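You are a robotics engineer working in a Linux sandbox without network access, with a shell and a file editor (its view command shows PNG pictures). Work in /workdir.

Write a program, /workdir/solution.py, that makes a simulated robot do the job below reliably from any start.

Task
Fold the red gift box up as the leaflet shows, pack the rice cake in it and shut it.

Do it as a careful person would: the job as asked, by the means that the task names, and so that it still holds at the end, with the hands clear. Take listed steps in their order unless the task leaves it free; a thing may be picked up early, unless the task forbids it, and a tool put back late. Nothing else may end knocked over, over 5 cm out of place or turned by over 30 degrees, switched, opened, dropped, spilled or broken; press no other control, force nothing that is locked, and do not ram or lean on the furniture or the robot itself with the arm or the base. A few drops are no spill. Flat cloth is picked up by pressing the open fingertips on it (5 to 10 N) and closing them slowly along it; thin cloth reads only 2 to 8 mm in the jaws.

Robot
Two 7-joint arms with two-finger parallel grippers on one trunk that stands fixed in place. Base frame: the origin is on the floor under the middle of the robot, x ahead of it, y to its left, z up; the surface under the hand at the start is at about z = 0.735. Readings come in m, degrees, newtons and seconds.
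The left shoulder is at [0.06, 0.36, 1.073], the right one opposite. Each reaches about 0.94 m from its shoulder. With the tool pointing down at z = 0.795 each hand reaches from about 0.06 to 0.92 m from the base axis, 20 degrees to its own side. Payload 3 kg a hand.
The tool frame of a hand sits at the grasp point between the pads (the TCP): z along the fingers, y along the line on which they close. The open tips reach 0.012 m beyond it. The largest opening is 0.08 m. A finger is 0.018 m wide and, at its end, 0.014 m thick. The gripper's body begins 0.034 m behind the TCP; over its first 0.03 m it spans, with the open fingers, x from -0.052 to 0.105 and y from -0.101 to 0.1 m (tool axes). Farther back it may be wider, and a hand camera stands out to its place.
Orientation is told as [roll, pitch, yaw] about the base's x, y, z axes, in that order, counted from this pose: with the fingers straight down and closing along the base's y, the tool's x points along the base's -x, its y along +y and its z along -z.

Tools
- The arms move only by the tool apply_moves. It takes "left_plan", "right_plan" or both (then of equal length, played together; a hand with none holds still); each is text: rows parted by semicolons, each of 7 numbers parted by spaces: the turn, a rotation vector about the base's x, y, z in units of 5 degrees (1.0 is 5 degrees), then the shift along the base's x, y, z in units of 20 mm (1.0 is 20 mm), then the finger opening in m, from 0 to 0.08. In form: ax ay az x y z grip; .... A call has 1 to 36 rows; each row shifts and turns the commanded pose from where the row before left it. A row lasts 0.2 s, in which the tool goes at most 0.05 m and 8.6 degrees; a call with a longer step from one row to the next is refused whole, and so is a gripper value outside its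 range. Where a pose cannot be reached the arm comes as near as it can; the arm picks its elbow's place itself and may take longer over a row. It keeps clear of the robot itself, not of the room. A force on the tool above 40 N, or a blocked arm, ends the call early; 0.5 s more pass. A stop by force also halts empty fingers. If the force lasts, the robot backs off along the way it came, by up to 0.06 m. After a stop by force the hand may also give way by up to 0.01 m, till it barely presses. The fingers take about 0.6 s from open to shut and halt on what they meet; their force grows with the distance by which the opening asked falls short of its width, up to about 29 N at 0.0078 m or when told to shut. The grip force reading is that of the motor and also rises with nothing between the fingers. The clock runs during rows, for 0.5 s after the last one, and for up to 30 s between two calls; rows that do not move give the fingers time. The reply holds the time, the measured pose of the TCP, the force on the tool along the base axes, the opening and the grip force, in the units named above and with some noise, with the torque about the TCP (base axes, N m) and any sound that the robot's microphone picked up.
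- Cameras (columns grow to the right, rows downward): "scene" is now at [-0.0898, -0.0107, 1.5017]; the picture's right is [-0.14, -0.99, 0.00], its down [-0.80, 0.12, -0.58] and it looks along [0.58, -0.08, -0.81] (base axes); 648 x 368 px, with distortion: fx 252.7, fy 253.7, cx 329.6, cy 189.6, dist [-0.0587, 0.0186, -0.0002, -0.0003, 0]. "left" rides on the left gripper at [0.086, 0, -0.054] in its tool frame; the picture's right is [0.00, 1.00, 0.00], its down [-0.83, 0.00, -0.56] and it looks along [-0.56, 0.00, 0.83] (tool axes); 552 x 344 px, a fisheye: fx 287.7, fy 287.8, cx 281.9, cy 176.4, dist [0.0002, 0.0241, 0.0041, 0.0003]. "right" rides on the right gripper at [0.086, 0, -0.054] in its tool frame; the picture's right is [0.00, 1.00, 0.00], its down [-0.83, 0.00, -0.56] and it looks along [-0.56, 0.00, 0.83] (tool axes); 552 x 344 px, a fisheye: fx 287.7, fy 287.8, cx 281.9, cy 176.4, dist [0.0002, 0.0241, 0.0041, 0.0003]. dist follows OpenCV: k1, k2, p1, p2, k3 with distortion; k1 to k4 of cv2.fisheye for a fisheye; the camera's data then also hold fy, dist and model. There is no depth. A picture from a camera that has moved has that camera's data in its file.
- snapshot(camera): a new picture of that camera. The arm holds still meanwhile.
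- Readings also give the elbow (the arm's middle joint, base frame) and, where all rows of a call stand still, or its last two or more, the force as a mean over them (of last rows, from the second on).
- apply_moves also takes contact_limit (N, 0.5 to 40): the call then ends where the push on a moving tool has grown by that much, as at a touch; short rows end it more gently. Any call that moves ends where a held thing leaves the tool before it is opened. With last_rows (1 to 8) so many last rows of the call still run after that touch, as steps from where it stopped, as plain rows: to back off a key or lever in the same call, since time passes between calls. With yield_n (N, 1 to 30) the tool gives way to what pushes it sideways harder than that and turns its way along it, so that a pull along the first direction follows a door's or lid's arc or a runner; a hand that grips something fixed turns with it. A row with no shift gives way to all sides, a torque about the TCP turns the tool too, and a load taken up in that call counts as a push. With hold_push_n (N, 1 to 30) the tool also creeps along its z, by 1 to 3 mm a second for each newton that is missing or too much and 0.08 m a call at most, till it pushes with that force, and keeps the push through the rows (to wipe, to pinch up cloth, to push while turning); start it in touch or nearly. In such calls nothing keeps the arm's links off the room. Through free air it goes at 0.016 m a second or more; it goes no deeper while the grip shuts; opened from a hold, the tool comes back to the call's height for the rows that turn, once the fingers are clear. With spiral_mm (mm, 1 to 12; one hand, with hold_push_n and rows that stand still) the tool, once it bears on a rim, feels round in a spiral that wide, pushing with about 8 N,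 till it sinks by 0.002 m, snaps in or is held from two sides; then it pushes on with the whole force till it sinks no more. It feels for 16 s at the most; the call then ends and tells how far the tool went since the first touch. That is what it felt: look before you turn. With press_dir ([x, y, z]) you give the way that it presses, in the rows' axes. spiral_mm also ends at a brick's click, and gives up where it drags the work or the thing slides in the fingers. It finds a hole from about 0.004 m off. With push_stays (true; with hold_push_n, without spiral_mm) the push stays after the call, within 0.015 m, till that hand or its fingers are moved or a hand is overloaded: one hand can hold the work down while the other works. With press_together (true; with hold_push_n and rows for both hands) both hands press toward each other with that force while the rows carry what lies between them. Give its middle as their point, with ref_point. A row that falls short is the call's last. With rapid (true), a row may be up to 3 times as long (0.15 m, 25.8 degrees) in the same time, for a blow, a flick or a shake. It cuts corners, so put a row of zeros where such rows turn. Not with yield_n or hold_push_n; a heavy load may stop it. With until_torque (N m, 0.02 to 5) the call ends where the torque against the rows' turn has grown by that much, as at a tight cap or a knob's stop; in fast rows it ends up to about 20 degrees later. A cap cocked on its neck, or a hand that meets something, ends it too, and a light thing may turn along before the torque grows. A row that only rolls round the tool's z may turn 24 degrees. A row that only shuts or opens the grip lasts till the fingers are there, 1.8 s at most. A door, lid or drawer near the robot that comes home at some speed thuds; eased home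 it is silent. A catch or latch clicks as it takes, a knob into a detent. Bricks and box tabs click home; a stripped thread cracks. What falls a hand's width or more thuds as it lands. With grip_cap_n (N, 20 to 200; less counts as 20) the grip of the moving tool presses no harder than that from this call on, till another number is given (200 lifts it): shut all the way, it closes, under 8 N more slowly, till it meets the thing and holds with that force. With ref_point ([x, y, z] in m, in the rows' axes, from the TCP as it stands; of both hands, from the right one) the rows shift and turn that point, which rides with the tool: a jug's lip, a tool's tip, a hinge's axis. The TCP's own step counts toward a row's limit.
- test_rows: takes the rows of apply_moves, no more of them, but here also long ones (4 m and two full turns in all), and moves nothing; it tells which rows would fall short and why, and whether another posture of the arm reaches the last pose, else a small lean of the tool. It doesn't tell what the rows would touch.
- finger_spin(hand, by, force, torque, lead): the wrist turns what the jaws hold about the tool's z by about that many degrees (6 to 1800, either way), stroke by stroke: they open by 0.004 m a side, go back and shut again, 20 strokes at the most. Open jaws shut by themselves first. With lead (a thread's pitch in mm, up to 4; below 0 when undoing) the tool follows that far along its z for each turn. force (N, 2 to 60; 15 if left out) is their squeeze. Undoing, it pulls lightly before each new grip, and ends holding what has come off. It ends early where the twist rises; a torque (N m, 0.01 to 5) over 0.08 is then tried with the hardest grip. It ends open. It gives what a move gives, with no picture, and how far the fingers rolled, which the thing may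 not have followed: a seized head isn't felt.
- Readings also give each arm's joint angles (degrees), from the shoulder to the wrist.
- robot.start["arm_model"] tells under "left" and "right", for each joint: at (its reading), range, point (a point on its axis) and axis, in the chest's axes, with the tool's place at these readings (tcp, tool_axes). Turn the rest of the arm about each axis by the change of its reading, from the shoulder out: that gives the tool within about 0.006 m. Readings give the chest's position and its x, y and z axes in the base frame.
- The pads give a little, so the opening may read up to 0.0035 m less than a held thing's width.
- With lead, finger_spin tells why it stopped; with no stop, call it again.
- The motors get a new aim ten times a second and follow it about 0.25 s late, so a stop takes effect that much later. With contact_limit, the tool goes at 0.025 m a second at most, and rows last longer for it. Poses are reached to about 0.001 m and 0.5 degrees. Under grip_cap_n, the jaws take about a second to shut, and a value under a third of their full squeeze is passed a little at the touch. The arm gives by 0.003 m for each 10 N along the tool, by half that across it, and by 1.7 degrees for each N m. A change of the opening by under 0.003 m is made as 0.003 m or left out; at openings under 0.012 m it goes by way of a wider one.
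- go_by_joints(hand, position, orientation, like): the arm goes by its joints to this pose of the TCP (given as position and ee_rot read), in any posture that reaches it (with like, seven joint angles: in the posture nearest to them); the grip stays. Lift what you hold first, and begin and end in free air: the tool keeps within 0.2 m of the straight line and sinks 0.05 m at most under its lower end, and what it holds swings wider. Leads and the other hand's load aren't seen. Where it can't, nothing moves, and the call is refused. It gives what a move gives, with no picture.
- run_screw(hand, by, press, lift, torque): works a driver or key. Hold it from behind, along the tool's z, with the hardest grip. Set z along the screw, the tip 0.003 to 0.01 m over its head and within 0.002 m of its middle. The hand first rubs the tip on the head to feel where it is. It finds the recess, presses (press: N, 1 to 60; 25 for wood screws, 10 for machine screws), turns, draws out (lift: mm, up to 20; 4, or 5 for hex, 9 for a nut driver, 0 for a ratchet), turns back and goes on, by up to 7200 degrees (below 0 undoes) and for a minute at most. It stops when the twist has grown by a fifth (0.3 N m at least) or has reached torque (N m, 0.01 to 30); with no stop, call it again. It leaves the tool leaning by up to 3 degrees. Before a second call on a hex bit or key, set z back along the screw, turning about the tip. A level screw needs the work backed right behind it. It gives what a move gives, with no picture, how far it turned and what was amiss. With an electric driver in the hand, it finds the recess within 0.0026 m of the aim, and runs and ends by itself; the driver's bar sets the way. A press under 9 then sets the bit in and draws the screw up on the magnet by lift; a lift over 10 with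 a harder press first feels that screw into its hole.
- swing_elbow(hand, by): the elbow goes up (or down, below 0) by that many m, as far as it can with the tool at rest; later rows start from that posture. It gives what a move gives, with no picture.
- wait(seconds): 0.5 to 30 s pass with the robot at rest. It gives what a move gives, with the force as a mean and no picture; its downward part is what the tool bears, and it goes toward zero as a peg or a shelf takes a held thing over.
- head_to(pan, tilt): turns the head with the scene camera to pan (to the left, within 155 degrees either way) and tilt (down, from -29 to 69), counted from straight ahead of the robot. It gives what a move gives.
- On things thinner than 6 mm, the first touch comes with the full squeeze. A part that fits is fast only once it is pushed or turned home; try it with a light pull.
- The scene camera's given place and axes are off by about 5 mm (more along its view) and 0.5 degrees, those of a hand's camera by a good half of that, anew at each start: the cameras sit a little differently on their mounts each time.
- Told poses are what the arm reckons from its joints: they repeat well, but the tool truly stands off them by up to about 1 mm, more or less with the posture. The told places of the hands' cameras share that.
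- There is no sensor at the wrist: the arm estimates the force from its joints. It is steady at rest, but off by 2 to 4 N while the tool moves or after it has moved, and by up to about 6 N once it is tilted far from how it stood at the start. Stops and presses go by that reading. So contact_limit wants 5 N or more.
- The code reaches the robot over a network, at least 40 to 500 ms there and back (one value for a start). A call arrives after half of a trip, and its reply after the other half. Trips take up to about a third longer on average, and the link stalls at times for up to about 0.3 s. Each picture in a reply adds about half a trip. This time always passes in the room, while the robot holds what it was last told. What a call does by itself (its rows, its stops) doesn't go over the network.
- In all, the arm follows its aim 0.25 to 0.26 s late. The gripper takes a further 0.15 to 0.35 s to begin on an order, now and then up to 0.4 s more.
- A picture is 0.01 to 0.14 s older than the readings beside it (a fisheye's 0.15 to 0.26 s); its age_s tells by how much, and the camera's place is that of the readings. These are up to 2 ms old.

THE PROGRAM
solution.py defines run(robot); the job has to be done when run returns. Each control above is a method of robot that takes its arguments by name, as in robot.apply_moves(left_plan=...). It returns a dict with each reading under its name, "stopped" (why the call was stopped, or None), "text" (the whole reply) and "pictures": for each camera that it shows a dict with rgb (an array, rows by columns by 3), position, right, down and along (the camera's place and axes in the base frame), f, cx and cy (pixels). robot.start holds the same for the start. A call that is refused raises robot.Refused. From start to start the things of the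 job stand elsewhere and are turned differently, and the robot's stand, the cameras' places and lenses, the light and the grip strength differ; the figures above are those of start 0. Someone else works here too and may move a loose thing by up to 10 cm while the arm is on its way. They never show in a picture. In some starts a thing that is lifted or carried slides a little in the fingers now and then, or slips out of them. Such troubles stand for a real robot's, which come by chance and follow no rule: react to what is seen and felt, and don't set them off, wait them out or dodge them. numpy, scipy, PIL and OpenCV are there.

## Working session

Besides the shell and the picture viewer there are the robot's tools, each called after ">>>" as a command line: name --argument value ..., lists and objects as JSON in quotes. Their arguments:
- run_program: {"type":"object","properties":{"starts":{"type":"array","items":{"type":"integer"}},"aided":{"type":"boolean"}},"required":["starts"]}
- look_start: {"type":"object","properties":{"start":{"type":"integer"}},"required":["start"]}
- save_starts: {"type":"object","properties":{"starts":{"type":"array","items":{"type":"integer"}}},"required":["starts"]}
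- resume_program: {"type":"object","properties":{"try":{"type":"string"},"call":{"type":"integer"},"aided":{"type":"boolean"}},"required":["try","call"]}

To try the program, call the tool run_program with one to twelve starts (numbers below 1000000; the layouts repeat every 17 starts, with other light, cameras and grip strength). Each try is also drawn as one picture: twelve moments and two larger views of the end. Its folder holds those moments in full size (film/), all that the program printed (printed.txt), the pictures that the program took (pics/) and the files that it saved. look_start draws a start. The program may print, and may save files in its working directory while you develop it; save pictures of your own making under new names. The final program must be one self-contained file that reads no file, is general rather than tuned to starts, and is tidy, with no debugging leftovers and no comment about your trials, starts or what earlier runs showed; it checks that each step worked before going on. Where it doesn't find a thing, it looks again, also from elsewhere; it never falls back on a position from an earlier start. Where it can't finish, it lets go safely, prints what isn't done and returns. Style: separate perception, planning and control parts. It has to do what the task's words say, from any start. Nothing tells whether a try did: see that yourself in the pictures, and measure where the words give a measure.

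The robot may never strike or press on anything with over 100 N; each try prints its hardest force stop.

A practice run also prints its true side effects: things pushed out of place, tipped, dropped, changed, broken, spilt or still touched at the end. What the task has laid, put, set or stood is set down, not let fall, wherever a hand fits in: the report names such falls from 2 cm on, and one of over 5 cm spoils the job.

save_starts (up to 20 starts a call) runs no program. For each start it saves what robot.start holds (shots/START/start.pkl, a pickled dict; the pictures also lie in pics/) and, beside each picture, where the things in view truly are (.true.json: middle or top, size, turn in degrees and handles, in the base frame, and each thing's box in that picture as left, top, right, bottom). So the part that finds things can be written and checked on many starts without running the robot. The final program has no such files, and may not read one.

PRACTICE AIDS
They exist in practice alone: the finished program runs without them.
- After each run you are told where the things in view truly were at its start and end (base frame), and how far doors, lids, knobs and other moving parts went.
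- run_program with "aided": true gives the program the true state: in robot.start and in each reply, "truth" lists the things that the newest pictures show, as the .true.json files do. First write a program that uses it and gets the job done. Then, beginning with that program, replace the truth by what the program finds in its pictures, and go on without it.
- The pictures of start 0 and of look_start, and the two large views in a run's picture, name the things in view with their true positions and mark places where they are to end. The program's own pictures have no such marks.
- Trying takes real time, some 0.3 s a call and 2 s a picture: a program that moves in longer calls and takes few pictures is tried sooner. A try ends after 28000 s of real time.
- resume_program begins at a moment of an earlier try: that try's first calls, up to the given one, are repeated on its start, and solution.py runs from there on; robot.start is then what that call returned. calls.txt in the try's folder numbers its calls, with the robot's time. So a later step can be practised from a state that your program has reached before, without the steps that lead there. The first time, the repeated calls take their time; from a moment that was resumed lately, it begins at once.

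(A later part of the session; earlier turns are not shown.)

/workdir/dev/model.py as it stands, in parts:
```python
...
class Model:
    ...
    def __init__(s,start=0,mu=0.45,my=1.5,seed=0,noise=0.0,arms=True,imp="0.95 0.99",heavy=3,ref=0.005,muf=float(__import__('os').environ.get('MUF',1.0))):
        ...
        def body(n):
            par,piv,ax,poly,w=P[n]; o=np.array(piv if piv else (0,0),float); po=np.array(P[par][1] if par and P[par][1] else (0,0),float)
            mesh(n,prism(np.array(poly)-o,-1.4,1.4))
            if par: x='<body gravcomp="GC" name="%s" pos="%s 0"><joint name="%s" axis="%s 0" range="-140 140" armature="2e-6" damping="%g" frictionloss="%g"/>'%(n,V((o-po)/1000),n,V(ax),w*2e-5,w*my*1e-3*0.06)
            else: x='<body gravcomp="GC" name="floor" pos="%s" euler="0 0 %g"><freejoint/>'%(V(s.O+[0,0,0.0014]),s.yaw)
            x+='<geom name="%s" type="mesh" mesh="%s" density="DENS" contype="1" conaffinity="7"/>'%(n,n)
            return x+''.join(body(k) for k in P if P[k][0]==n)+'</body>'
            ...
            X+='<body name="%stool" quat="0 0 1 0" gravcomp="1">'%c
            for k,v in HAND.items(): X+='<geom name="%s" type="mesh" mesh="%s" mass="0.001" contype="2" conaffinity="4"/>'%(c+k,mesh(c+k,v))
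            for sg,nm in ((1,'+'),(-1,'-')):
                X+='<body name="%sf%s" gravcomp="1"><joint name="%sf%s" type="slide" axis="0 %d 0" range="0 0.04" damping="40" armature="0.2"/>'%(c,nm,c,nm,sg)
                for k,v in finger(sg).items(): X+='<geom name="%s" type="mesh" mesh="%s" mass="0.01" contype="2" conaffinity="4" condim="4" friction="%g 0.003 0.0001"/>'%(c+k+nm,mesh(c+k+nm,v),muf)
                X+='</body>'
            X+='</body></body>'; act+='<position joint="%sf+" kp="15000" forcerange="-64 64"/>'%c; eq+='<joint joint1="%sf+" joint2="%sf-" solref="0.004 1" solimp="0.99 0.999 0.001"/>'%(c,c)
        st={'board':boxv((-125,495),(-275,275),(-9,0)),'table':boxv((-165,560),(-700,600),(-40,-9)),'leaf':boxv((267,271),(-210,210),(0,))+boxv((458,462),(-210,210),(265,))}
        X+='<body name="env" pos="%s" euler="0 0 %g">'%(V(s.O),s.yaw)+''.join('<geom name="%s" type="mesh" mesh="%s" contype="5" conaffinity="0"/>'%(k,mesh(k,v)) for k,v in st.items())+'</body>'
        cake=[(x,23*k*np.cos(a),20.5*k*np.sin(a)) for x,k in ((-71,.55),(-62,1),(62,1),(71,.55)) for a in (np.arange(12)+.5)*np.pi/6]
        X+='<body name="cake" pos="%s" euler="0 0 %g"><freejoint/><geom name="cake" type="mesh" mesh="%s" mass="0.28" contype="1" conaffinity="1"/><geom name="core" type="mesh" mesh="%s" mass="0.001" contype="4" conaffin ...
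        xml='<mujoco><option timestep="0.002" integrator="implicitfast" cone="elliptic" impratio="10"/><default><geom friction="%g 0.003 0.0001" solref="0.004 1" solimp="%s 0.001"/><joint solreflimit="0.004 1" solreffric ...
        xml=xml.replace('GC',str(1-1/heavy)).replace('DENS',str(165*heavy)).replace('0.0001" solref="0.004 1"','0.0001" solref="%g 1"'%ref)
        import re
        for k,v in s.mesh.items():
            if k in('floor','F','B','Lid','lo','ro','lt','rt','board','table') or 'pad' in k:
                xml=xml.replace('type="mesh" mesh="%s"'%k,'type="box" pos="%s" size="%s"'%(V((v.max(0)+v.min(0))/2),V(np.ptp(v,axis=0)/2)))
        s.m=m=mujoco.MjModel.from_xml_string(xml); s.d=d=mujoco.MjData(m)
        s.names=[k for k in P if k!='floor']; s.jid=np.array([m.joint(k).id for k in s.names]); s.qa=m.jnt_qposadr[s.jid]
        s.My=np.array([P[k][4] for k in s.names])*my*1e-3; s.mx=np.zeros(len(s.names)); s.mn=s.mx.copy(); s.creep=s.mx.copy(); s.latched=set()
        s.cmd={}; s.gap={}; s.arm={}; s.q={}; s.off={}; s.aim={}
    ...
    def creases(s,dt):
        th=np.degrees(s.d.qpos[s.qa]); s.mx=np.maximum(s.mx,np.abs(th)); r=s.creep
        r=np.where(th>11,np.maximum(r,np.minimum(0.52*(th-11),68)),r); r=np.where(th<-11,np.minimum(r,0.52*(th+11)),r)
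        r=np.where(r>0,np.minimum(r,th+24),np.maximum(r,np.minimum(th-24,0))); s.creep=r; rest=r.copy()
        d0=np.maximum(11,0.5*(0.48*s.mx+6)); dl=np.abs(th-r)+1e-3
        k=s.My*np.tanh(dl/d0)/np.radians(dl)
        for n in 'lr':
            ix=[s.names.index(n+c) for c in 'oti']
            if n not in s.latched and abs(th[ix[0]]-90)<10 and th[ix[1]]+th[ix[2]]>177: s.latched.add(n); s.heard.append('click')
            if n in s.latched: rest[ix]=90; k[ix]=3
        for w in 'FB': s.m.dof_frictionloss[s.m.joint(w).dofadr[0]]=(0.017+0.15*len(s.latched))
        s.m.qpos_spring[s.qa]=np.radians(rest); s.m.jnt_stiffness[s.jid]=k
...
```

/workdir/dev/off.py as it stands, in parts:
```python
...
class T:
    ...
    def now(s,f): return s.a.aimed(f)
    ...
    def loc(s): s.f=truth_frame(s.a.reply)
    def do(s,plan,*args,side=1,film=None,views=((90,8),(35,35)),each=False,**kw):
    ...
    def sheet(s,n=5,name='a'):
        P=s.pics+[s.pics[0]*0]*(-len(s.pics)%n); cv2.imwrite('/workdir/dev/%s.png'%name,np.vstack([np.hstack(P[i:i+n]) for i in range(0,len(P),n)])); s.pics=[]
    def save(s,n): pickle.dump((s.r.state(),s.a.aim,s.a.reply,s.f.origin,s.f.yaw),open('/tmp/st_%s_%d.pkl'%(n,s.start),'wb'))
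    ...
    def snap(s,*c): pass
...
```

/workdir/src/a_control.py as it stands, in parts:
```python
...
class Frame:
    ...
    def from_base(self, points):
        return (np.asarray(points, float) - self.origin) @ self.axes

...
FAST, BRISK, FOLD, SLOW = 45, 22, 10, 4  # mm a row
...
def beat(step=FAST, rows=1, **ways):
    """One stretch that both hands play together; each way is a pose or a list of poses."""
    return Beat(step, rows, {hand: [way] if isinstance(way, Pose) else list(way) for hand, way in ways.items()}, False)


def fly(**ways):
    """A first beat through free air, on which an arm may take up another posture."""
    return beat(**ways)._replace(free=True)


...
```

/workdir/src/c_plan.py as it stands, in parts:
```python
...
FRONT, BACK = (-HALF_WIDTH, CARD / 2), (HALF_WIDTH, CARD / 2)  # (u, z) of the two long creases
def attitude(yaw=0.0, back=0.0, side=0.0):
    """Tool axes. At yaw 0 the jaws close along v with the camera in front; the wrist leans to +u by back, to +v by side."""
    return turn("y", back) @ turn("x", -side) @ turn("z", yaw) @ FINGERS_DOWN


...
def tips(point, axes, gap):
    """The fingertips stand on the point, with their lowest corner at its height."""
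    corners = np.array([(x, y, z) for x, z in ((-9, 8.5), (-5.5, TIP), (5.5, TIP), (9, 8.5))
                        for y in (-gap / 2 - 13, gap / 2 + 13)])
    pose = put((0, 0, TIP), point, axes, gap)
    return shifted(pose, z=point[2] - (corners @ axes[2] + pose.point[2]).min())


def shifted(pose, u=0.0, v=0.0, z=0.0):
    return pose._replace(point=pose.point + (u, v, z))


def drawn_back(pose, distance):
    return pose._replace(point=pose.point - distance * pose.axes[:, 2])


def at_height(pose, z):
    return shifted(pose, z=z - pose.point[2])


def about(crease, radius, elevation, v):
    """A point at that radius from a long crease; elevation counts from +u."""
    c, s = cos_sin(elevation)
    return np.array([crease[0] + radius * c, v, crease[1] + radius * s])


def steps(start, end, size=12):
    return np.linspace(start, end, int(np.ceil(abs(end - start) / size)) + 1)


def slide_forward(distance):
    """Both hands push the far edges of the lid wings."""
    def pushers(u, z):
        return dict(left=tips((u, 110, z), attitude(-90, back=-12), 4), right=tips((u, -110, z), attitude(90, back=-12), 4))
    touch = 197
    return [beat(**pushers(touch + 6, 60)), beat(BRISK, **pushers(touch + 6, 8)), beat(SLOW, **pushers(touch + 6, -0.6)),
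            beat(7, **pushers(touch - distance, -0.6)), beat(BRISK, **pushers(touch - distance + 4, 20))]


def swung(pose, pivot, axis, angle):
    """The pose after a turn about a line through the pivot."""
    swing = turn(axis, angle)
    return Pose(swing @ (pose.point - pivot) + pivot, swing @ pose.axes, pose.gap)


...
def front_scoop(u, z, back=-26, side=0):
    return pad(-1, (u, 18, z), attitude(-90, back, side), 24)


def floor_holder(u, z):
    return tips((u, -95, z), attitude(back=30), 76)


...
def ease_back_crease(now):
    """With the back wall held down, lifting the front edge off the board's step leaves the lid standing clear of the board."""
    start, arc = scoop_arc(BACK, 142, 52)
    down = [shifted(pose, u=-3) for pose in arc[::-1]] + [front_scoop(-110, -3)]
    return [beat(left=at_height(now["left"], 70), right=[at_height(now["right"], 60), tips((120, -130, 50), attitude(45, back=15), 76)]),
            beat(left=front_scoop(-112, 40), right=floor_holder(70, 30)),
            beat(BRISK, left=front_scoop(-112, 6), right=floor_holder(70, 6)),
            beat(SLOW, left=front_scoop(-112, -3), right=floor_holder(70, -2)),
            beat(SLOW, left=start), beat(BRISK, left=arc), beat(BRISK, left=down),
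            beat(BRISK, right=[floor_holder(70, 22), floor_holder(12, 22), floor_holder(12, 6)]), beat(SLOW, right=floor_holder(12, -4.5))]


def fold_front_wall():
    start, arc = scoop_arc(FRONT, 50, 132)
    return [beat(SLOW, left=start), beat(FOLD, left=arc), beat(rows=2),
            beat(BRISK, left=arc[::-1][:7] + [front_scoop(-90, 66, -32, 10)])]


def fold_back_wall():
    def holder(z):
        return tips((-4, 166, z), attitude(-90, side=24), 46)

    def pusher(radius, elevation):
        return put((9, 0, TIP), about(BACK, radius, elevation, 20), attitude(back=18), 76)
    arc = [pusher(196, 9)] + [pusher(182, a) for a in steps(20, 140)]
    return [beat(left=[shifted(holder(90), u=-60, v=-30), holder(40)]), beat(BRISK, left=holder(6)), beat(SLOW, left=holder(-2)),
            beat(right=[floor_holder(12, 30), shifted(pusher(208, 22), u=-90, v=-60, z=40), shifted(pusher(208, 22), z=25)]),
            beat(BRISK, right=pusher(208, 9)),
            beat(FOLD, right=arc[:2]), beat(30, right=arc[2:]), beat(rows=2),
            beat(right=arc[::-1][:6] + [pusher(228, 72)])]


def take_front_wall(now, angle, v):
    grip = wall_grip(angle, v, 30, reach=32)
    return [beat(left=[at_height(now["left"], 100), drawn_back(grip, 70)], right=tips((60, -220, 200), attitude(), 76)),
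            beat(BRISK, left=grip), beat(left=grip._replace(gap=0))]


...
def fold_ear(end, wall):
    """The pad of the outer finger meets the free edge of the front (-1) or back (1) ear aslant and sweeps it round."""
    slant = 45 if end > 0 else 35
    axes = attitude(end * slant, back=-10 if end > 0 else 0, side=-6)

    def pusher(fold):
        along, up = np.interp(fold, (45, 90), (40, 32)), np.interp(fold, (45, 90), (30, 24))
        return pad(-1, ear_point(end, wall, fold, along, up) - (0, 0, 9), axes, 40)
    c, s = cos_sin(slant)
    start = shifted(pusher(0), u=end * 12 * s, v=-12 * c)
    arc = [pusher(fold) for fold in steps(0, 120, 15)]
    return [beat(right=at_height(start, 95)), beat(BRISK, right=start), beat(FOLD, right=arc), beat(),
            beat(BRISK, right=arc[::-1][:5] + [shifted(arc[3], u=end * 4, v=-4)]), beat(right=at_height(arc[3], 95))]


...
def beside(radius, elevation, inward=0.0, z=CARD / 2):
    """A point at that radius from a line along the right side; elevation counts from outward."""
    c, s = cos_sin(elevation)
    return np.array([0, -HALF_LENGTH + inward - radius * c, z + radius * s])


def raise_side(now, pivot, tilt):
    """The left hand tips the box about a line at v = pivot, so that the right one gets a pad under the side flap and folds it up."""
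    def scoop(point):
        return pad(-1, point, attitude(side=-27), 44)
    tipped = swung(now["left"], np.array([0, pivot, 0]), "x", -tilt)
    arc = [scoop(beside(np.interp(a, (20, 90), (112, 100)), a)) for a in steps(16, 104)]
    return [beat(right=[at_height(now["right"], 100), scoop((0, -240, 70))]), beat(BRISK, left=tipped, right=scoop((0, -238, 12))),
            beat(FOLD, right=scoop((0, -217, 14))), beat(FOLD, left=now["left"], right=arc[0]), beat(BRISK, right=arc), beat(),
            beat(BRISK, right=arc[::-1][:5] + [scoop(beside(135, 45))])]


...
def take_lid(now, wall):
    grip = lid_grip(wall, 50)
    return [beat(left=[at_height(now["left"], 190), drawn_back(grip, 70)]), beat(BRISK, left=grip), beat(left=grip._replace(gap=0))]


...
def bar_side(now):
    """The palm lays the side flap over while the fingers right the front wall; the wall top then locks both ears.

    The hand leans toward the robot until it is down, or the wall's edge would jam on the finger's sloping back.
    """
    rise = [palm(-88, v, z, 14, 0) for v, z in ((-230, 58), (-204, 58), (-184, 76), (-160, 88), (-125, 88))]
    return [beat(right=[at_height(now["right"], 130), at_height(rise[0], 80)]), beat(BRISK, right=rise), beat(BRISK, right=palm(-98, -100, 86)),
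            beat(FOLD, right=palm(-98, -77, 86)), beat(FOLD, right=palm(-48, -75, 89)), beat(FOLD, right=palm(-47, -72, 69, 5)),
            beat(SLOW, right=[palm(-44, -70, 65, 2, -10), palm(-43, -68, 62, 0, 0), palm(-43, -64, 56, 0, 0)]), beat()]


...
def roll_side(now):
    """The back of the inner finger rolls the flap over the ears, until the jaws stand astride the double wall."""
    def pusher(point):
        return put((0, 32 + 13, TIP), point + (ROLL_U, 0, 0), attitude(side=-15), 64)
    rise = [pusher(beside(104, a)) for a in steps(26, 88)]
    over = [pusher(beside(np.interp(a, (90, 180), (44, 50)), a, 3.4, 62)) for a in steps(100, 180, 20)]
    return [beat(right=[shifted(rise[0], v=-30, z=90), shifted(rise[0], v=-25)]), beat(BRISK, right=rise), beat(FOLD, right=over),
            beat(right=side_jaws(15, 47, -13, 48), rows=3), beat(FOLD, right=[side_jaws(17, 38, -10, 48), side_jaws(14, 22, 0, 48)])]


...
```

```bash
cd /workdir && cat dev/off.py dev/go.py dev/real.py dev/build.py dev/r7.py dev/r5.py dev/r8.py
```

```text
import sys,time,pickle,os; sys.path.insert(0,'/workdir/dev')
from model import Model,LONG
import numpy as np
np.set_printoptions(precision=0,suppress=True,linewidth=200)
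for f in sorted(os.listdir('/workdir/src')):
    if f.endswith('.py'): exec(compile(open('/workdir/src/'+f).read(),f,'exec'))
SH={'red gift box '+v:k for k,v in LONG.items()}
def truth_frame(reply):
    b=[t for t in reply['truth'] if t['name']=='red gift box'][0]
    return Frame((b['centre'][0]*1000,b['centre'][1]*1000,744),b['yaw']+90)
def angles(reply): return {SH[t['name']]:t['now'] for t in reply['truth'] if t['name'] in SH}
class T:
    def __init__(s,start,verbose=True,**kw):
        s.r=Model(start,**kw); s.a=Arms(s.r); s.f0=s.f=truth_frame(s.a.reply); s.pics=[]; s.verbose=verbose; s.start=start; s.flags={}; s.tot={}; s.errs=''
        def wrap(am):
            def w(**k):
                r=am(**k)
                for k,v in s.r.log.items(): s.acc[k]=(min if k[0]=='!' and 'reach' not in k else max)(s.acc.get(k,v),v)
                return r
            return w
        s.r.apply_moves=wrap(s.r.apply_moves); s.r.go_by_joints=wrap(s.r.go_by_joints); s.acc={}
    def now(s,f): return s.a.aimed(f)
    def angles(s): return angles(s.a.reply)
    def cake(s): return [t for t in s.a.reply['truth'] if t['name']=='rice cake'][0]
    def loc(s): s.f=truth_frame(s.a.reply)
    def do(s,plan,*args,side=1,film=None,views=((90,8),(35,35)),each=False,**kw):
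        f=s.f.mirrored(side); beats=plan(s.now(f),*args) if 'now' in plan.__code__.co_varnames[:1] else plan(*args)
        cuts=list(range(len(beats)+1)) if each is True else [0,*(each or []),len(beats)]
        for i,j in zip(cuts,cuts[1:]):
            bs=beats[i:j]
            was=s.acc; A0=angles(s.a.reply); s.acc={}; s.r.film=bool(film); s.r.frames=[]; err=''
            try: s.a.play(f,bs,**{**kw,'later':beats[j:]+list(kw.get('later',[]))})
            except Trouble as e: err=' TROUBLE '+str(e)
            g=truth_frame(s.a.reply); A=angles(s.a.reply); s.errs+=' STOP'*bool(err); s.tot={k:max(s.tot.get(k,0),s.acc.get(k,0)) for k in {*s.tot,*s.acc}}
            s.flags[plan.__name__+str(side)]=' '.join('%s=%.0f'%kv for kv in sorted(s.acc.items()) if kv[0][0] in '!H')+err
            if s.verbose: print('%s%s t=%.0f d%s y%.1f t%d | %s | %s%s'%(plan.__name__,'.%d'%i if each else '',s.a.reply['time_s'],s.f.from_base(g.origin)[:2],g.yaw-s.f.yaw,s.a.reply['truth'][0]['tilt'],' '.join('%s=%.0f'%kv for kv in A.items() if abs(kv[1]-A0[kv[0]])>1.5),' '.join('%s=%.0f'%kv for kv in sorted(s.acc.items()) if kv[0][0] in '!H' or kv[1]>0.5 and (re.search('[LR](tip|sha|bod|bla|cam|sta|l7)|cake',kv[0]) or kv[1]>6) and not(kv[0] in was and abs(was[kv[0]]-kv[1])<5 and kv[1]>1)),err))
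            if film and s.r.frames:
                F=s.r.frames
                for k in (np.linspace(0,len(F)-1,film+1)[1:] if isinstance(film,int) else [min(k,len(F)-1) for k in film]):
                    im=np.vstack([s.r.view(F[int(k)],*v,W=330,H=260,scale=750) for v in views]); cv2.putText(im,'%s %d'%(plan.__name__[:12],k),(2,12),0,0.45,(0,0,0)); s.pics.append(im)
    def sheet(s,n=5,name='a'):
        P=s.pics+[s.pics[0]*0]*(-len(s.pics)%n); cv2.imwrite('/workdir/dev/%s.png'%name,np.vstack([np.hstack(P[i:i+n]) for i in range(0,len(P),n)])); s.pics=[]
    def save(s,n): pickle.dump((s.r.state(),s.a.aim,s.a.reply,s.f.origin,s.f.yaw),open('/tmp/st_%s_%d.pkl'%(n,s.start),'wb'))
    def load(s,n):
        st,s.a.aim,s.a.reply,o,y=pickle.load(open('/tmp/st_%s_%d.pkl'%(n,s.start),'rb')); s.r.restore(st); s.f=Frame(o,y)
    def snap(s,*c): pass
    def mu(s,m):
        for i,n in enumerate(s.r.gn):
            if n[1:4] in('tip','pad','sha'): s.r.m.geom_friction[i,0]=m
    def sweep(s,state,fn,keys,errs=((0,0),(3,0),(-3,0),(0,3),(0,-3)),mus=(0.6,1.5),watch=''):
        out=[]
        for m in mus:
            line=[]
            for e in errs:
                s.load(state); s.mu(m); f0=s.f; s.f=s.f.moved(*e); v=s.verbose; s.verbose=False; s.tot={}; s.errs=''; fn(); s.verbose=v
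                g=truth_frame(s.a.reply); A=angles(s.a.reply)
                big=max([(v,k) for k,v in s.tot.items() if k[0]!='!' and re.search(watch,k)] or [(0,'')])
                line.append('%s d%s t%d %s=%.0f%s'%(','.join('%.0f'%A[k] for k in keys.split()),f0.from_base(g.origin)[:2],s.a.reply['truth'][0]['tilt'],big[1],big[0],s.errs))
            print('  mu',m,' | '.join(line))
import re
exec(open('/workdir/dev/off.py').read())
exec(open(sys.argv[1]).read())
for s in sys.argv[2:]:
    t=T(int(s),verbose=len(sys.argv)==3); script(t)
    if not t.verbose: print(s,' '.join('%s=%.0f'%kv for kv in angles(t.a.reply).items()),{k:v for k,v in t.flags.items() if v})

# ---- development driver ----
import json
def print(*a): open('out.txt','a').write(' '.join(map(str,a))+'\n')
np.set_printoptions(precision=0,suppress=True,linewidth=200)
LONG={'F':'front wall','B':'back wall','Lid':'lid','T':'tuck flap'}
for n,w in (('l','left'),('r','right')):
    LONG.update({n+'fe':w+' front ear',n+'be':w+' back ear',n+'w':w+' lid wing',n+'o':w+' outer wall',n+'t':w+' wall top',n+'i':w+' inner wall'})
SH={'red gift box '+v:k for k,v in LONG.items()}
class Spy:
    def __init__(s,robot):
        s.robot=robot; s.start=robot.start; s.Refused=robot.Refused; s.n=RESUME['n'] if RESUME else 0; s.things={}; s.notes=[]; s.see(robot.start); s.last=robot.start
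    def see(s,r):
        for t in r.get('truth',[]): s.things[t['name']]=t
    def __getattr__(s,name):
        def call(**k):
            r=getattr(s.robot,name)(**k); s.n+=1; s.see(r); s.last=r; s.notes+=['HOP']*(name=='go_by_joints')
            for l in r['text'].split('\n'):
                key=l.split(':')[0]
                if not(key.startswith(('left_','right_','chest','head','time_s','stopped','stops so')) or 'allow a turn' in key): s.notes.append(l[:230])
            open('log.jsonl','a').write(json.dumps({'n':s.n,'call':name,**{k:v for k,v in r.items() if k not in('pictures','arm_model')}},default=lambda a:a.tolist())+'\n')
            return r
        return call
    def frame(s):
        b=s.things['red gift box']; return Frame((b['centre'][0]*1000,b['centre'][1]*1000,744),b['yaw']+90)
    def line(s,f):
        g=s.frame(); A={SH[k]:t['now'] for k,t in s.things.items() if k in SH}
        return 'd%s y%.0f t%d | %s'%(f.from_base(g.origin)[:2],g.yaw-f.yaw,s.things['red gift box']['tilt'],' '.join('%s=%.0f'%(k,A[k]) for k in LONG if abs(A.get(k,0))>2.5))
class T:
    def __init__(s,robot):
        s.r=Spy(robot); s.a=Arms(s.r)
        if RESUME:
            s.f=Frame(*RESUME['f']); s.f0=Frame(*RESUME['f0']); s.a.aim={h:Pose(np.array(p),np.array(R),g) for h,(p,R,g) in RESUME['aim'].items()}
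        else: s.f0=s.f=s.r.frame()
    def now(s,f): return s.a.aimed(f)
    def angles(s): return {SH[k]:t['now'] for k,t in s.r.things.items() if k in SH}
    def cake(s): return s.r.things['rice cake']
    def loc(s): s.f=s.r.frame(); s.keep()
    def keep(s):
        open('state.jsonl','a').write(json.dumps({'n':s.r.n,'f':[s.f.origin,s.f.yaw],'f0':[s.f0.origin,s.f0.yaw],'aim':s.a.aim},default=lambda a:a.tolist())+'\n')
    def save(s,n): pass
    def sheet(s,*a): pass
    def snap(s,*cams):
        for c in cams or ('scene','left','right'): s.r.snapshot(camera=c)
        s.keep()
    def do(s,plan,*args,side=1,film=None,views=None,each=False,**kw):
        f=s.f.mirrored(side); beats=plan(s.now(f),*args) if 'now' in plan.__code__.co_varnames[:1] else plan(*args)
        cuts=list(range(len(beats)+1)) if each is True else [0,*(each or []),len(beats)]
        for i,j in zip(cuts,cuts[1:]):
            err=''; s.r.notes=[]
            try: s.a.play(f,beats[i:j],**{**kw,'later':beats[j:]+list(kw.get('later',[]))})
            except Trouble as e: err=' TROUBLE '+str(e)[:200]
            R=s.a.reply
            print('%d %s.%d t=%.0f %s | %s %s%s'%(s.r.n,plan.__name__,j-1,R['time_s'],s.r.line(s.f),' '.join('%s%s g%.0f'%(h[0],np.array(R[h+'_force'])@s.f.axes,R[h+'_finger_gap']*1000) for h in HANDS),' '.join(s.r.notes),err)); s.keep()
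            if err and 'held thing' not in err: s.snap(); raise SystemExit
def run(robot):
    try: script(T(robot))
    except SystemExit: pass
"""build.py exp.py [run call]: solution.py = src + driver + experiment"""
import sys,os,json
s=''.join(open('/workdir/src/'+f).read() for f in sorted(os.listdir('/workdir/src')) if f.endswith('.py'))
if len(sys.argv)>1:
    R=None
    if len(sys.argv)>2: R=[r for r in map(json.loads,open(sys.argv[2]+'/state.jsonl')) if r['n']==int(sys.argv[3])][-1]
    s+='\nRESUME=%r\n'%R+open('/workdir/dev/real.py').read()+open(sys.argv[1]).read()
compile(s,'s','exec'); open('/workdir/solution.py','w').write(s)
def lid_back(now,wall,angle):
    return [beat(FOLD,left=[swung(now['left'],about(BACK,59,wall,0),'y',a) for a in steps(0,angle)[1:]])]
def go(*beats): 
    def go(): return list(beats)
    return go
def body(t):
    t.do(slide_forward,40); t.loc(); t.snap('left','right')
    t.do(ease_back_crease); t.do(fold_front_wall); t.loc(); t.snap('left','right'); t.do(fold_back_wall); t.loc(); t.snap('right')
    t.do(take_front_wall,62,70); t.loc()
    t.do(carry,np.clip(450-t.f0.origin[0],-10,60)-t.f0.from_base(t.f.origin)[0],0,0); t.loc(); t.snap('left','right'); t.save('walls')
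    t.do(fold_ear,1,60); t.do(fold_ear,-1,62); t.do(raise_side,224,4); t.loc(); t.snap('right')
    t.do(take_lid,58,side=-1); t.do(let_go_front); t.loc(); t.snap('left','right'); t.save('lid')
    t.do(fold_ear,-1,62,side=-1); t.do(fold_ear,1,59,side=-1)
    t.do(set_gap,'left',30,side=-1); t.loc(); t.snap('left','right'); t.do(retake_lid,58,side=-1)
    t.do(raise_side,98,6.5,side=-1)
    t.do(swing_lid,30,side=-1); t.loc(); t.snap(); t.save('swung')
    t.do(bar_side,side=-1,each=[5,6]); t.loc(); t.snap('left','right')
    t.do(let_go_lid,side=-1)
    t.do(roll_side,each=[3]); t.do(latch_side); t.do(leave_side); t.snap('right')
    t.do(take_lid,80,side=-1); t.do(lift_bar,side=-1); t.loc(); t.snap('left','right'); t.save('half')
    t.do(roll_side,side=-1,each=[3]); t.do(latch_side,side=-1); t.loc(); t.snap(); t.save('body')
def quick(t):
    c=t.r.things['rice cake']; print(c); f=t.f
    t.f=Frame(np.array(c['centre'])*1000,c['yaw'])
    P=lambda z,g:Pose(np.array([0,0,z],float),attitude(),g)
    t.do(go(beat(left=P(120,70)))); t.snap('left'); t.do(go(beat(BRISK,left=P(6,70))))
    def rd(): R=t.a.reply; print('   gap %.2f grip %.2f'%(R['left_finger_gap']*1000,R['left_grip_force']),R['left_force'],t.r.things['rice cake'])
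    for g in (55,49,46,43,40):
        t.do(go(beat(left=P(6,g)),beat(rows=3))); rd()
        if t.a.reply['left_grip_force']>4.5: break
    t.snap('left')
    t.do(go(beat(FOLD,left=P(50,g)),beat(rows=4))); rd(); t.snap('left')
    t.do(go(beat(left=P(150,g)),beat(left=P(50,g)),beat(rows=2))); rd()
    t.do(go(beat(FOLD,left=P(6,g)),beat(left=P(6,70)),beat(left=P(150,70)))); rd(); t.f=f
    t.do(slide_forward,40); t.loc(); t.do(ease_back_crease); t.do(fold_front_wall); t.loc()
    W=lambda a,g:wall_grip(a,40,g,reach=40)._replace(axes=attitude(-90,back=-25))
    def press(a): return tips(about(FRONT,48,180-a,30)+(3*np.sin(np.radians(a)),0,1.5),attitude(-90,back=-10,side=10),0)
    for low in (30,0):
        t.do(go(beat(left=[shifted(press(80),u=-40,z=70),shifted(press(90),z=30)]),beat(BRISK,left=press(90)),beat(FOLD,left=[press(a) for a in steps(80,low)]),beat(rows=3)))
        t.do(go(beat(BRISK,left=[press(a) for a in steps(low,90)]),beat(left=shifted(press(90),z=40)),beat(rows=2)))
def script(t):
    if abs(t.f.origin[1]+192)<2: return quick(t)
    body(t)
    t.do(set_gap,'right',0,side=-1)
    t.do(lid_back,80,25,side=-1); t.do(lid_back,80,25,side=-1); t.do(lid_back,80,-25,side=-1); t.do(set_gap,'left',76,side=-1); t.snap('scene','right')
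def lid_back(now,wall,angle):
    return [beat(FOLD,left=[swung(now['left'],about(BACK,59,wall,0),'y',a) for a in steps(0,angle)[1:]])]
def body(t):
    t.do(slide_forward,40); t.loc(); t.snap('left','right')
    t.do(ease_back_crease); t.do(fold_front_wall); t.loc(); t.snap('left','right'); t.do(fold_back_wall); t.loc(); t.snap('right')
    t.do(take_front_wall,62,70); t.loc()
    t.do(carry,np.clip(430-t.f0.origin[0],-10,40)-t.f0.from_base(t.f.origin)[0],0,0); t.loc(); t.snap('left','right'); t.save('walls')
    t.do(fold_ear,1,60); t.do(fold_ear,-1,62); t.do(raise_side,224,4); t.loc(); t.snap('right')
    t.do(take_lid,58,side=-1); t.do(let_go_front); t.loc(); t.snap('left','right'); t.save('lid')
    t.do(fold_ear,-1,62,side=-1); t.do(fold_ear,1,59,side=-1)
    t.do(set_gap,'left',30,side=-1); t.loc(); t.snap('left','right'); t.do(retake_lid,58,side=-1)
    t.do(raise_side,98,6.5,side=-1)
    t.do(swing_lid,30,side=-1); t.loc(); t.snap(); t.save('swung')
    t.do(bar_side,side=-1,each=[5,6]); t.loc(); t.snap('left','right')
    t.do(let_go_lid,side=-1)
    t.do(roll_side,each=[3]); t.do(latch_side); t.do(leave_side); t.snap('right')
    t.do(take_lid,80,side=-1); t.do(lift_bar,side=-1); t.loc(); t.snap('left','right'); t.save('half')
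    t.do(roll_side,side=-1,each=[3]); t.do(latch_side,side=-1); t.do(leave_side,side=-1); t.loc(); t.snap(); t.save('body')
def flaps(t,**k):
    t.do(fold_wing,80,81,True,side=-1,**k); t.do(fold_tuck,80,81,**k); t.loc(); t.snap('left','right')
    t.do(hold_side,side=-1,**k); t.save('held')
def script(t):
    body(t); flaps(t)
    t.do(lid_back,80,25,side=-1); t.do(lid_back,80,25,side=-1); t.do(set_gap,'left',76,side=-1); t.snap('scene')
class Arm:
    """Kinematics of one arm, for many postures at once."""

    def __init__(self, start, hand):
        model, chest = start["arm_model"][hand], np.array(start["chest position"])
        to_base = np.array(start["chest axes"]).T
        self.home, self.limits = np.radians(model["at"]), np.radians(model["range"]).T
        self.points = (np.array(model["point"]) @ to_base.T + chest) * 1000
        self.axes = np.array(model["axis"]) @ to_base.T
        self.axes /= np.linalg.norm(self.axes, axis=1, keepdims=True)
        self.tcp = (to_base @ model["tcp"] + chest) * 1000
        self.tool = to_base @ np.array(model["tool_axes"]).T
        self.outward = 1 if hand == "left" else -1

    def forward(self, joints):
        """The joints' points and axes, the TCP and the tool's axes."""
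        swing, shift = np.eye(3) + np.zeros((len(joints), 3, 3)), np.zeros((len(joints), 3))
        points, axes = [], []
        for point, axis, angle in zip(self.points, self.axes, (joints - self.home).T):
            points.append(swing @ point + shift)
            axes.append(swing @ axis)
            swing = swing @ Rotation.from_rotvec(angle[:, None] * axis).as_matrix()
            shift = points[-1] - swing @ point
        return np.stack(points, 1), np.stack(axes, 1), swing @ self.tcp + shift, swing @ self.tool

    def reach(self, pose, joints, rounds, plane=None):
        """Least-motion steps toward the pose, as the controller takes them; a plane's normal also places the elbow."""
        for _ in range(rounds):
            points, axes, tcp, tool = self.forward(joints)
            error = np.hstack([(pose.point - tcp) / 300, Rotation.from_matrix(pose.axes @ tool.transpose(0, 2, 1)).as_rotvec()])
            rates = np.dstack([np.cross(axes, tcp[:, None] - points) / 300, axes])
            if plane is not None:
                lift = np.einsum("njk,nk->nj", np.cross(axes, points[:, 3:4] - points), plane) * (np.arange(7) < 3)
                error = np.column_stack([error, np.einsum("nk,nk->n", points[:, 0] - points[:, 3], plane) / 300])
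                rates = np.dstack([rates, lift / 300])
            gram = rates.transpose(0, 2, 1) @ rates + 1e-4 * np.eye(error.shape[1])
            step = (rates @ np.linalg.solve(gram, error[..., None]))[..., 0]
            joints = joints + step / np.maximum(1, np.abs(step).max(1, keepdims=True) / 0.3)
        return joints, np.linalg.norm(error, axis=1)

    def postures(self, pose, swivels):
        """Joint angles for the pose with the elbow swung outward from upright by each of the angles."""
        along = pose.point - 210 * pose.axes[:, 2] - self.points[0]
        level = np.cross([0, 0, 1], along)
        up = np.cross(along, level)
        c, s = cos_sin(np.array(swivels, float)[:, None])
        plane = c * self.outward * level / np.linalg.norm(level) - s * up / np.linalg.norm(up)
        heading = -self.outward * np.degrees(np.arctan2(along[1], along[0]))
        joints = np.radians([[heading - 0.8 * a, 20 + 0.5 * a, 1.2 * a, 130, -0.6 * a, 50, 0] for a in swivels])
        joints, error = self.reach(pose, joints, 30, plane)
        joints[:, 6] = (joints[:, 6] - self.limits[0, 6] + 0.28) % (2 * np.pi) + self.limits[0, 6] - 0.28
        return joints, error
def go(*beats):
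    def go(): return list(beats)
    return go
def hop(t,hand,pose,sw):
    A=Arm(t.r.start,hand); p=t.f.pose_to_base(pose); q,e=A.postures(p,[sw]); t0=t.a.reply['time_s']; q0=np.array(t.a.reply[hand+'_joint angles'])
    r=t.r.go_by_joints(hand=hand,position=list(p.point/1000),orientation=list(Rotation.from_matrix(p.axes@FINGERS_DOWN).as_euler('xyz',degrees=True)),like=list(np.degrees(q[0])))
    t.a.reply=r; t.a.aim[hand]=p._replace(gap=t.a.aim[hand].gap); m=t.a.measured(hand)
    print('hop',hand,'%.1f s'%(r['time_s']-t0),q0,np.degrees(q[0]),np.array(r[hand+'_joint angles']),'%.1f %.1f'%(np.linalg.norm(m.point-p.point),angle_between(m.axes,p.axes)),t.r.notes[-1:])
def refold(end,hold):
    start, arc = scoop_arc(FRONT, 50, end)
    return [beat(left=[front_scoop(-120,90),front_scoop(-116,6)]),beat(SLOW,left=front_scoop(-112,-3)),beat(SLOW, left=start), beat(BRISK, left=arc), beat(rows=hold),
            beat(BRISK, left=arc[::-1][:7] + [front_scoop(-110, 66, -32, 10)]),beat(rows=3)]
def script(t):
    c=t.r.things['rice cake']; f=t.f
    t.f=Frame(np.array(c['centre'])*1000,c['yaw'])
    P=lambda z,g,**k:Pose(np.array([0,0,z],float),attitude(**k),g)
    hop(t,'left',P(120,70),60); t.do(go(beat(BRISK,left=P(6,60))))
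    def rd(): R=t.a.reply; c=t.r.things['rice cake']; print('   gap %.2f grip %.2f'%(R['left_finger_gap']*1000,R['left_grip_force']),R['left_force'],c['centre'],c['tilt'],c['size'])
    rd(); t.do(go(beat(left=P(6,38)))); rd(); t.do(go(beat(rows=4))); rd()
    t.do(go(beat(FOLD,left=P(50,38)),beat(rows=4))); rd()
    t.do(go(beat(left=P(150,38,side=20)),beat(left=P(50,38)),beat(rows=2))); rd()
    t.do(go(beat(FOLD,left=P(6,38)),beat(left=P(6,60)))); rd()
    t.do(go(beat(left=P(6,22)),beat(rows=3))); rd()
    t.do(go(beat(left=P(6,70)),beat(left=P(150,70)))); rd(); t.snap('left'); t.f=f
    hop(t,'right',tips((203,-110,120),attitude(90,back=-12),4),50)
    t.do(slide_forward,40); t.loc(); t.do(ease_back_crease); t.do(fold_front_wall); t.loc()
    def press(a): return tips(about(FRONT,48,180-a,50)+(8*np.sin(np.radians(a)),0,1.5),attitude(-90,back=-15,side=5),0)
    def flatten(low,hold):
        t.do(go(beat(left=[shifted(press(80),u=-50,z=60),shifted(press(90),z=40)]),beat(BRISK,left=press(90)),beat(FOLD,left=[press(a) for a in steps(80,low)]),beat(rows=hold)))
        t.do(go(beat(BRISK,left=[press(a) for a in steps(low,90)]),beat(left=shifted(press(90),z=40)),beat(rows=2)))
    flatten(30,1); flatten(0,1); t.do(refold,90,1); t.do(refold,90,36); flatten(0,36); t.do(go(beat(rows=25)))
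```

View /workdir/start0/pics/000_scene.png

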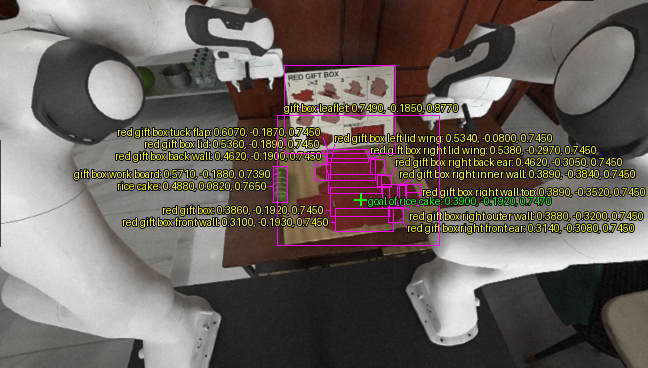

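```bash
cd /workdir && python3 - <<'E'
import re
s=open('src/c_plan.py').read()
rep=[("return [beat(**pushers(touch + 6, 60)),","return [fly(**pushers(touch + 6, 60)),"),
("""    return [beat(left=at_height(now["left"], 70), right=[at_height(now["right"], 60), tips((120, -130, 50), attitude(45, back=15), 76)]),
            beat(left=front_scoop(-112, 40), right=floor_holder(70, 30)),""",
"""    return [fly(left=[at_height(now["left"], 70), front_scoop(-112, 40)],
                right=[at_height(now["right"], 60), tips((120, -130, 50), attitude(45, back=15), 76), floor_holder(70, 30)]),"""),
("""    return [beat(left=[shifted(holder(90), u=-60, v=-30), holder(40)]), beat(BRISK, left=holder(6)), beat(SLOW, left=holder(-2)),
            beat(right=[floor_holder(12, 30), shifted(pusher(208, 22), u=-90, v=-60, z=40), shifted(pusher(208, 22), z=25)]),
""","""    return [fly(right=[floor_holder(12, 30), shifted(pusher(208, 22), u=-90, v=-60, z=40), shifted(pusher(208, 22), z=25)]),
"""),
("""def fold_back_wall():
    def holder(z):
        return tips((-4, 166, z), attitude(-90, side=24), 46)

""","""def hold_side_flap():
    def holder(z):
        return tips((-4, 166, z), attitude(-90, side=24), 46)
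    return [fly(left=[shifted(holder(90), u=-60, v=-30), holder(40)]), beat(BRISK, left=holder(6)), beat(SLOW, left=holder(-2))]


def fold_back_wall():
"""),
("""return [beat(left=[at_height(now["left"], 100), drawn_back(grip, 70)], right""","""return [fly(left=[at_height(now["left"], 100), drawn_back(grip, 70)], right"""),
("return [beat(right=at_height(start, 95)),","return [fly(right=at_height(start, 95)),"),
("""return [beat(right=[at_height(now["right"], 100), scoop""","""return [fly(right=[at_height(now["right"], 100), scoop"""),
("""return [beat(left=[at_height(now["left"], 190), drawn_back(grip, 70)])""","""return [fly(left=[at_height(now["left"], 190), drawn_back(grip, 70)])"""),
("""return [beat(right=[at_height(now["right"], 130), at_height(rise[0], 80)])""","""return [fly(right=[at_height(now["right"], 130), at_height(rise[0], 80)])"""),
("return [beat(right=[shifted(rise[0], v=-30, z=90),","return [fly(right=[shifted(rise[0], v=-30, z=90),"),
]
for a,b in rep:
    assert a in s,a
    s=s.replace(a,b)
open('src/c_plan.py','w').write(s)
E
cat > dev/r9.py <<'E'
def lid_back(now,wall,angle):
    return [beat(FOLD,left=[swung(now['left'],about(BACK,59,wall,0),'y',a) for a in steps(0,angle)[1:]])]
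def go(*beats): 
    def go(): return list(beats)
    return go
def body(t):
    t.do(slide_forward,40); t.loc(); t.snap('left','right')
    t.do(ease_back_crease,later=fold_front_wall()); t.do(fold_front_wall); t.loc(); t.snap('left','right'); t.do(hold_side_flap); t.do(fold_back_wall); t.loc(); t.snap('right')
    t.do(take_front_wall,62,70); t.loc()
    t.do(carry,np.clip(450-t.f0.origin[0],-10,60)-t.f0.from_base(t.f.origin)[0],0,0); t.loc(); t.snap('left','right'); t.save('walls')
    t.do(fold_ear,1,60); t.do(fold_ear,-1,62); t.do(raise_side,224,4); t.loc(); t.snap('right')
    t.do(take_lid,58,side=-1); t.do(let_go_front); t.loc(); t.snap('left','right'); t.save('lid')
    t.do(fold_ear,-1,62,side=-1); t.do(fold_ear,1,59,side=-1)
    t.do(set_gap,'left',30,side=-1); t.loc(); t.snap('left','right'); t.do(retake_lid,58,side=-1)
    t.do(raise_side,98,6.5,side=-1)
    t.do(swing_lid,24,side=-1); t.loc(); t.snap(); t.save('swung')
    t.do(bar_side,side=-1,each=[5,6]); t.loc(); t.snap('left','right')
    t.do(let_go_lid,side=-1)
    t.do(roll_side,each=[3]); t.do(latch_side); t.do(leave_side); t.snap('right')
    t.do(take_lid,80,side=-1); t.do(lift_bar,side=-1); t.loc(); t.snap('left','right'); t.save('half')
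    t.do(roll_side,side=-1,each=[3]); t.do(latch_side,side=-1); t.loc(); t.snap(); t.save('body')
def script(t): body(t)
E
time python3 dev/go.py dev/r9.py 0
```

```text
slide_forward t=11 d[-40.   0.] y0.0 t0 |  | HOPr=1 Ltip-/board=6 Ltip-/lw=2 Rtip+/board=6 Rtip+/rw=3
ease_back_crease t=27 d[3. 0.] y-0.5 t0 | B=19 | B/Rtip+=11 F/Ltip+=2 F/Ltip-=10 HOPl=1 Rtip+/floor=13 Rtip-/rbe=8 Rtip-/ro=11
fold_front_wall t=32 d[6. 1.] y-1.6 t0 | F=61 | 
hold_side_flap t=35 d[-0. -0.] y-0.0 t0 |  | Ltip+/li=8 Ltip-/li=8
fold_back_wall t=49 d[-9. -2.] y-2.4 t0 | B=61 | HOPr=1 Rshank+/T=2 Rshank-/T=5 Rtip+/T=3 Rtip+/floor=6
take_front_wall t=53 d[ 0. -0.] y-0.0 t0 |  | F/Ltip+=32 F/Ltip-=32 Ltip+/li=2 Ltip-/li=2
carry t=55 d[103.   0.] y0.0 t0 |  | 
fold_ear t=64 d[0. 1.] y0.3 t0 | rbe=63 | HOPr=1 Rbody/rw=1 Rtip-/rbe=5
fold_ear t=71 d[0. 1.] y0.1 t0 | rfe=67 | Rtip-/rfe=4
raise_side t=77 d[-0.  1.] y0.0 t0 | ro=37 rt=9 ri=2 | Rtip-/ri=4
take_lid t=82 d[ 0. -0.] y0.0 t0 | B=58 | Lid/Rtip+=26 Lid/Rtip-=27 Rtip+/rw=6 Rtip-/rw=6
let_go_front t=85 d[ 0. -0.] y0.0 t2 | B=60 | 
fold_ear t=95 d[-2. -1.] y0.5 t3 | lfe=62 | HOPl=1 Ltip+/lfe=4
fold_ear t=101 d[-2. -2.] y0.7 t4 | lbe=67 | Lbody/lw=2 Ltip+/lbe=5
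set_gap t=102 d[-2. -2.] y0.8 t0 |  | 
retake_lid t=104 d[-0. -0.] y0.0 t3 |  | 
raise_side t=115 d[-1. -1.] y0.3 t3 | lo=40 lt=5 | HOPl=1 Lbody/core=14 Lshank+/core=13 Ltip+/li=3
swing_lid t=117 d[-7. -0.] y-0.0 t1 | B=74 Lid=6 rbe=64 ro=36 | 
bar_side.0 t=124 d[11. -1.] y-1.3 t0 | F=80 B=81 Lid=2 lfe=89 lbe=89 lo=90 lt=19 li=10 rbe=68 ro=30 | F/Lshank+=5 F/Ltip+=5 Lbody/li=3
bar_side.5 t=125 d[11. -1.] y-1.3 t0 | lt=41 li=14 rfe=68 | 
bar_side.6 t=127 d[11. -1.] y-1.2 t0 | lt=85 li=4 | Lbody/lt=10
let_go_lid t=129 d[ 1. -0.] y0.2 t0 | B=79 rbe=69 ro=33 | 
roll_side.0 t=136 d[ 3. -0.] y0.7 t0 | B=63 lo=88 lt=88 rfe=90 rbe=90 ro=90 rt=78 ri=16 | Rshank+/ri=2 Rtip+/ri=3
roll_side.3 t=138 d[ 3. -0.] y0.7 t0 | ro=88 rt=91 ri=50 | rfe/rt=16
latch_side t=140 d[ 3. -0.] y0.5 t0 | ri=91 | Rbody/rt=9 Rtip-/ro=7
leave_side t=142 d[ 3. -0.] y0.5 t0 |  | rfe/rt=9
take_lid t=147 d[ 4. -1.] y0.5 t0 | lo=86 | 
lift_bar t=150 d[ 45. -72.] y26.2 t0 | lfe=70 lbe=67 lo=40 lt=41 li=2 | F/Lshank+=1 Rbody/T=4
roll_side.0 t=159 d[ 16. -99.] y11.7 t0 | F=63 lfe=62 lo=44 lt=43 | !q7l=1 HOPl=1 Lshank-/li=1 Ltip-/li=1
roll_side.3 t=161 d[ 17. -96.] y12.9 t31 | lo=36 lt=82 li=18 | !Lbody/Rshank-=7 Lbody/li=4 Lid/Rbody=4
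latch_side t=164 d[  37. -167.] y17.7 t26 | lt=38 li=3 | !Lbody/Rshank-=6 Lbody/li=9
real	0m41.081s
user	0m26.498s
sys	0m0.175s
```

```bash
cd /workdir && ls runs runs/030 && for f in runs/030/*/out.txt runs/030/out.txt; do [ -f $f ] && echo $f && cut -c1-210 $f | tail -14; done 2>/dev/null | head -60
```

```text
runs:
002_start1
003_start1
004_start1
005_start2
006_start2
007_start2
008_start2
009_start1
010_start1
011_start1
012_start1
013_start1
014_start16
015_start16
016_start16
017_start16
018_start1
019_start1
020_start1
021_start1
022_start1
023_start1
024_start1
025_start1
026_start1
027_start0
027_start2
027_start7
028_start1
028_start16
028_start2
028_start6
029_start16
030_start0
030_start1
030_start16
030_start2
030_start6
031_start0ls: cannot access 'runs/030': No such file or directory
```

```bash
cd /workdir && for s in 1 16 2 6; do echo "== $s"; grep -n -E "raise_side|swing|bar|let_go_lid|roll|latch|leave|lift" runs/030_start$s/out.txt | cut -c1-230; done; ls runs/030_start1 runs/030_start1/pics | head -80 | tr '\n' ' '
```

```text
== 1
9:18 raise_side.6 t=60 d[1. 0.] y0 t0 | F=62 B=53 rfe=68 rbe=65 ro=44 | l[0. 1. 2.] g3 r[3. 1. 2.] g44 
== 16
9:18 raise_side.6 t=58 d[0. 0.] y0 t0 | F=62 B=54 rfe=72 rbe=66 ro=44 | l[-0.  2.  0.] g3 r[-1.  0.  2.] g44 
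== 2
9:18 raise_side.6 t=65 d[-1. -0.] y0 t0 | F=62 B=53 rfe=68 rbe=65 ro=44 | l[-1.  2.  2.] g3 r[ 1. -0.  0.] g44 
16:30 raise_side.6 t=100 d[0. 0.] y0 t0 | F=57 B=59 lfe=66 lbe=69 lo=44 rfe=68 rbe=65 ro=44 | l[ 1.  1. -1.] g44 r[-1. -1. -1.] g3 
17:31 swing_lid.0 t=102 d[-8. -0.] y0 t1 | F=57 B=81 Lid=6 lfe=66 lbe=70 lo=33 rfe=68 rbe=66 ro=28 | l[ 1.  1. -0.] g44 r[2. 0. 1.] g3 
18:35 bar_side.4 t=114 d[15. -0.] y-2 t0 | F=77 B=90 lfe=90 lbe=90 lo=90 lt=17 li=13 rfe=68 rbe=63 ro=28 | l[-5.  2.  1.] g0 r[ 4. -3.  1.] g3 
19:36 bar_side.5 t=115 d[14.  0.] y-2 t0 | F=79 B=90 lfe=90 lbe=90 lo=90 lt=45 li=13 rfe=68 rbe=63 ro=8 | l[1. 1. 4.] g0 r[ 3. -1.  1.] g3 
20:37 bar_side.7 t=118 d[17.  1.] y-2 t0 | F=76 B=91 lfe=90 lbe=90 lo=90 lt=71 li=19 rfe=68 rbe=63 ro=5 | l[-5.  9. 18.] g0 r[ 5. -3. -0.] g3 
21:40 let_go_lid.1 t=122 d[ 0. -2.] y0 t0 | F=76 B=90 lfe=90 lbe=90 lo=90 lt=70 li=21 rfe=68 rbe=63 ro=5 | l[-0.  6. 14.] g0 r[-0.  0.  1.] g40 
22:41 roll_side.2 t=127 d[ 0. -2.] y0 t0 | F=76 B=90 lfe=90 lbe=90 lo=90 lt=73 li=18 rfe=68 rbe=64 ro=18 | l[-1.  2. 19.] g0 r[1. 1. 2.] g64 right hand out of reach, approached as far as the arm can: row 24 (row 24: the arm would 
== 6
9:18 raise_side.6 t=58 d[ 0. -1.] y0 t0 | F=61 B=54 rfe=70 rbe=65 ro=44 | l[-1.  1.  1.] g3 r[ 2.  1. -2.] g44 
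runs/030_start1: calls.txt film film.png log.jsonl out.txt pics printed.txt solution.py state.jsonl  runs/030_start1/pics: 000_left.json 000_left.png 000_right.json 000_right.png 000_scene.json 000_scene.png 003_left.json 003_left.png 004_right.json 004_right.png 010_left.json 010_left.png 011_right.json 011_right.png 015_right.json 015_right.png 019_left.json 019_left.png 020_right.json 020_right.png 027_right.json 027_right.png 031_scene.json 031_scene.png 032_left.json 032_left.png 033_right.json 033_right.png 
```

```bash
cd /workdir && python3 - <<'E'
s=open('dev/model.py').read()
s=s.replace('''density="DENS" contype="1" conaffinity="7"/>''','''density="DENS" contype="1" conaffinity="7" friction="MUC 0.003 0.0001"/>''')
s=s.replace('''mesh="%s" contype="5" conaffinity="0"/>''','''mesh="%s" contype="5" conaffinity="0" priority="1"/>''')
s=s.replace("xml=xml.replace('GC',","xml=xml.replace('MUC',__import__('os').environ.get('MUC','0.6')).replace('GC',")
s=s.replace("np.minimum(0.52*(th-11),68)","np.minimum(0.55*(th-11),71)").replace("0.52*(th+11)","0.55*(th+11)").replace("th+24","th+21").replace("th-24","th-21").replace("0.48*s.mx+6","0.45*s.mx+6")
open('dev/model.py','w').write(s)
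s=open('src/c_plan.py').read()
s=s.replace('''def raise_side(now, pivot, tilt):''','''def raise_side(now, pivot, tilt, end):''')
s=s.replace('''    arc = [scoop(beside(np.interp(a, (20, 90), (112, 100)), a)) for a in steps(16, 104)]''','''    arc = [scoop(beside(np.interp(a, (20, 90, 135), (112, 100, 85)), a)) for a in steps(16, end)]''')
s=s.replace('''beat(BRISK, right=arc[::-1][:5] + [scoop(beside(135, 45))])]''','''beat(BRISK, right=arc[:4:-1] + [scoop(beside(135, 50))])]''')
open('src/c_plan.py','w').write(s)
E
sed -i 's/raise_side,224,4)/raise_side,224,4,135,film=[25,30])/; s/raise_side,98,6.5,side/raise_side,98,6.5,104,side/' dev/r9.py
cat > dev/x.py <<'E'
exec(open('dev/r9.py').read())
def script(t):
    t.do(slide_forward,40); t.loc()
    t.do(ease_back_crease,later=fold_front_wall()); t.do(fold_front_wall); t.loc(); t.do(hold_side_flap); t.do(fold_back_wall); t.loc()
    t.do(take_front_wall,62,70); t.loc()
    t.do(carry,np.clip(450-t.f0.origin[0],-10,30)-t.f0.from_base(t.f.origin)[0],-30,0); t.loc(); t.save('walls')
    t.do(fold_ear,1,60); t.do(fold_ear,-1,62); t.save('ears'); t.do(raise_side,224,4,135,each=[6],film=1); t.loc()
    t.sheet()
E
python3 dev/go.py dev/x.py 1 | tail -4
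```

```text
fold_ear t=55 d[0. 1.] y0.3 t0 | rbe=65 | Rblack/rw=1 Rbody/rw=2 Rtip-/rbe=4
fold_ear t=61 d[-0.  1.] y0.0 t0 | rfe=71 | Rtip-/rfe=4
raise_side.0 t=72 d[1. 2.] y0.6 t0 | B=62 rfe=89 rbe=89 ro=90 rt=82 ri=17 | !Lbody/Rbody=4 HOPr=1 Rtip-/ri=4
raise_side.6 t=74 d[0. 1.] y0.2 t0 | B=64 rfe=71 rbe=65 ro=46 rt=39 ri=4 | 
```

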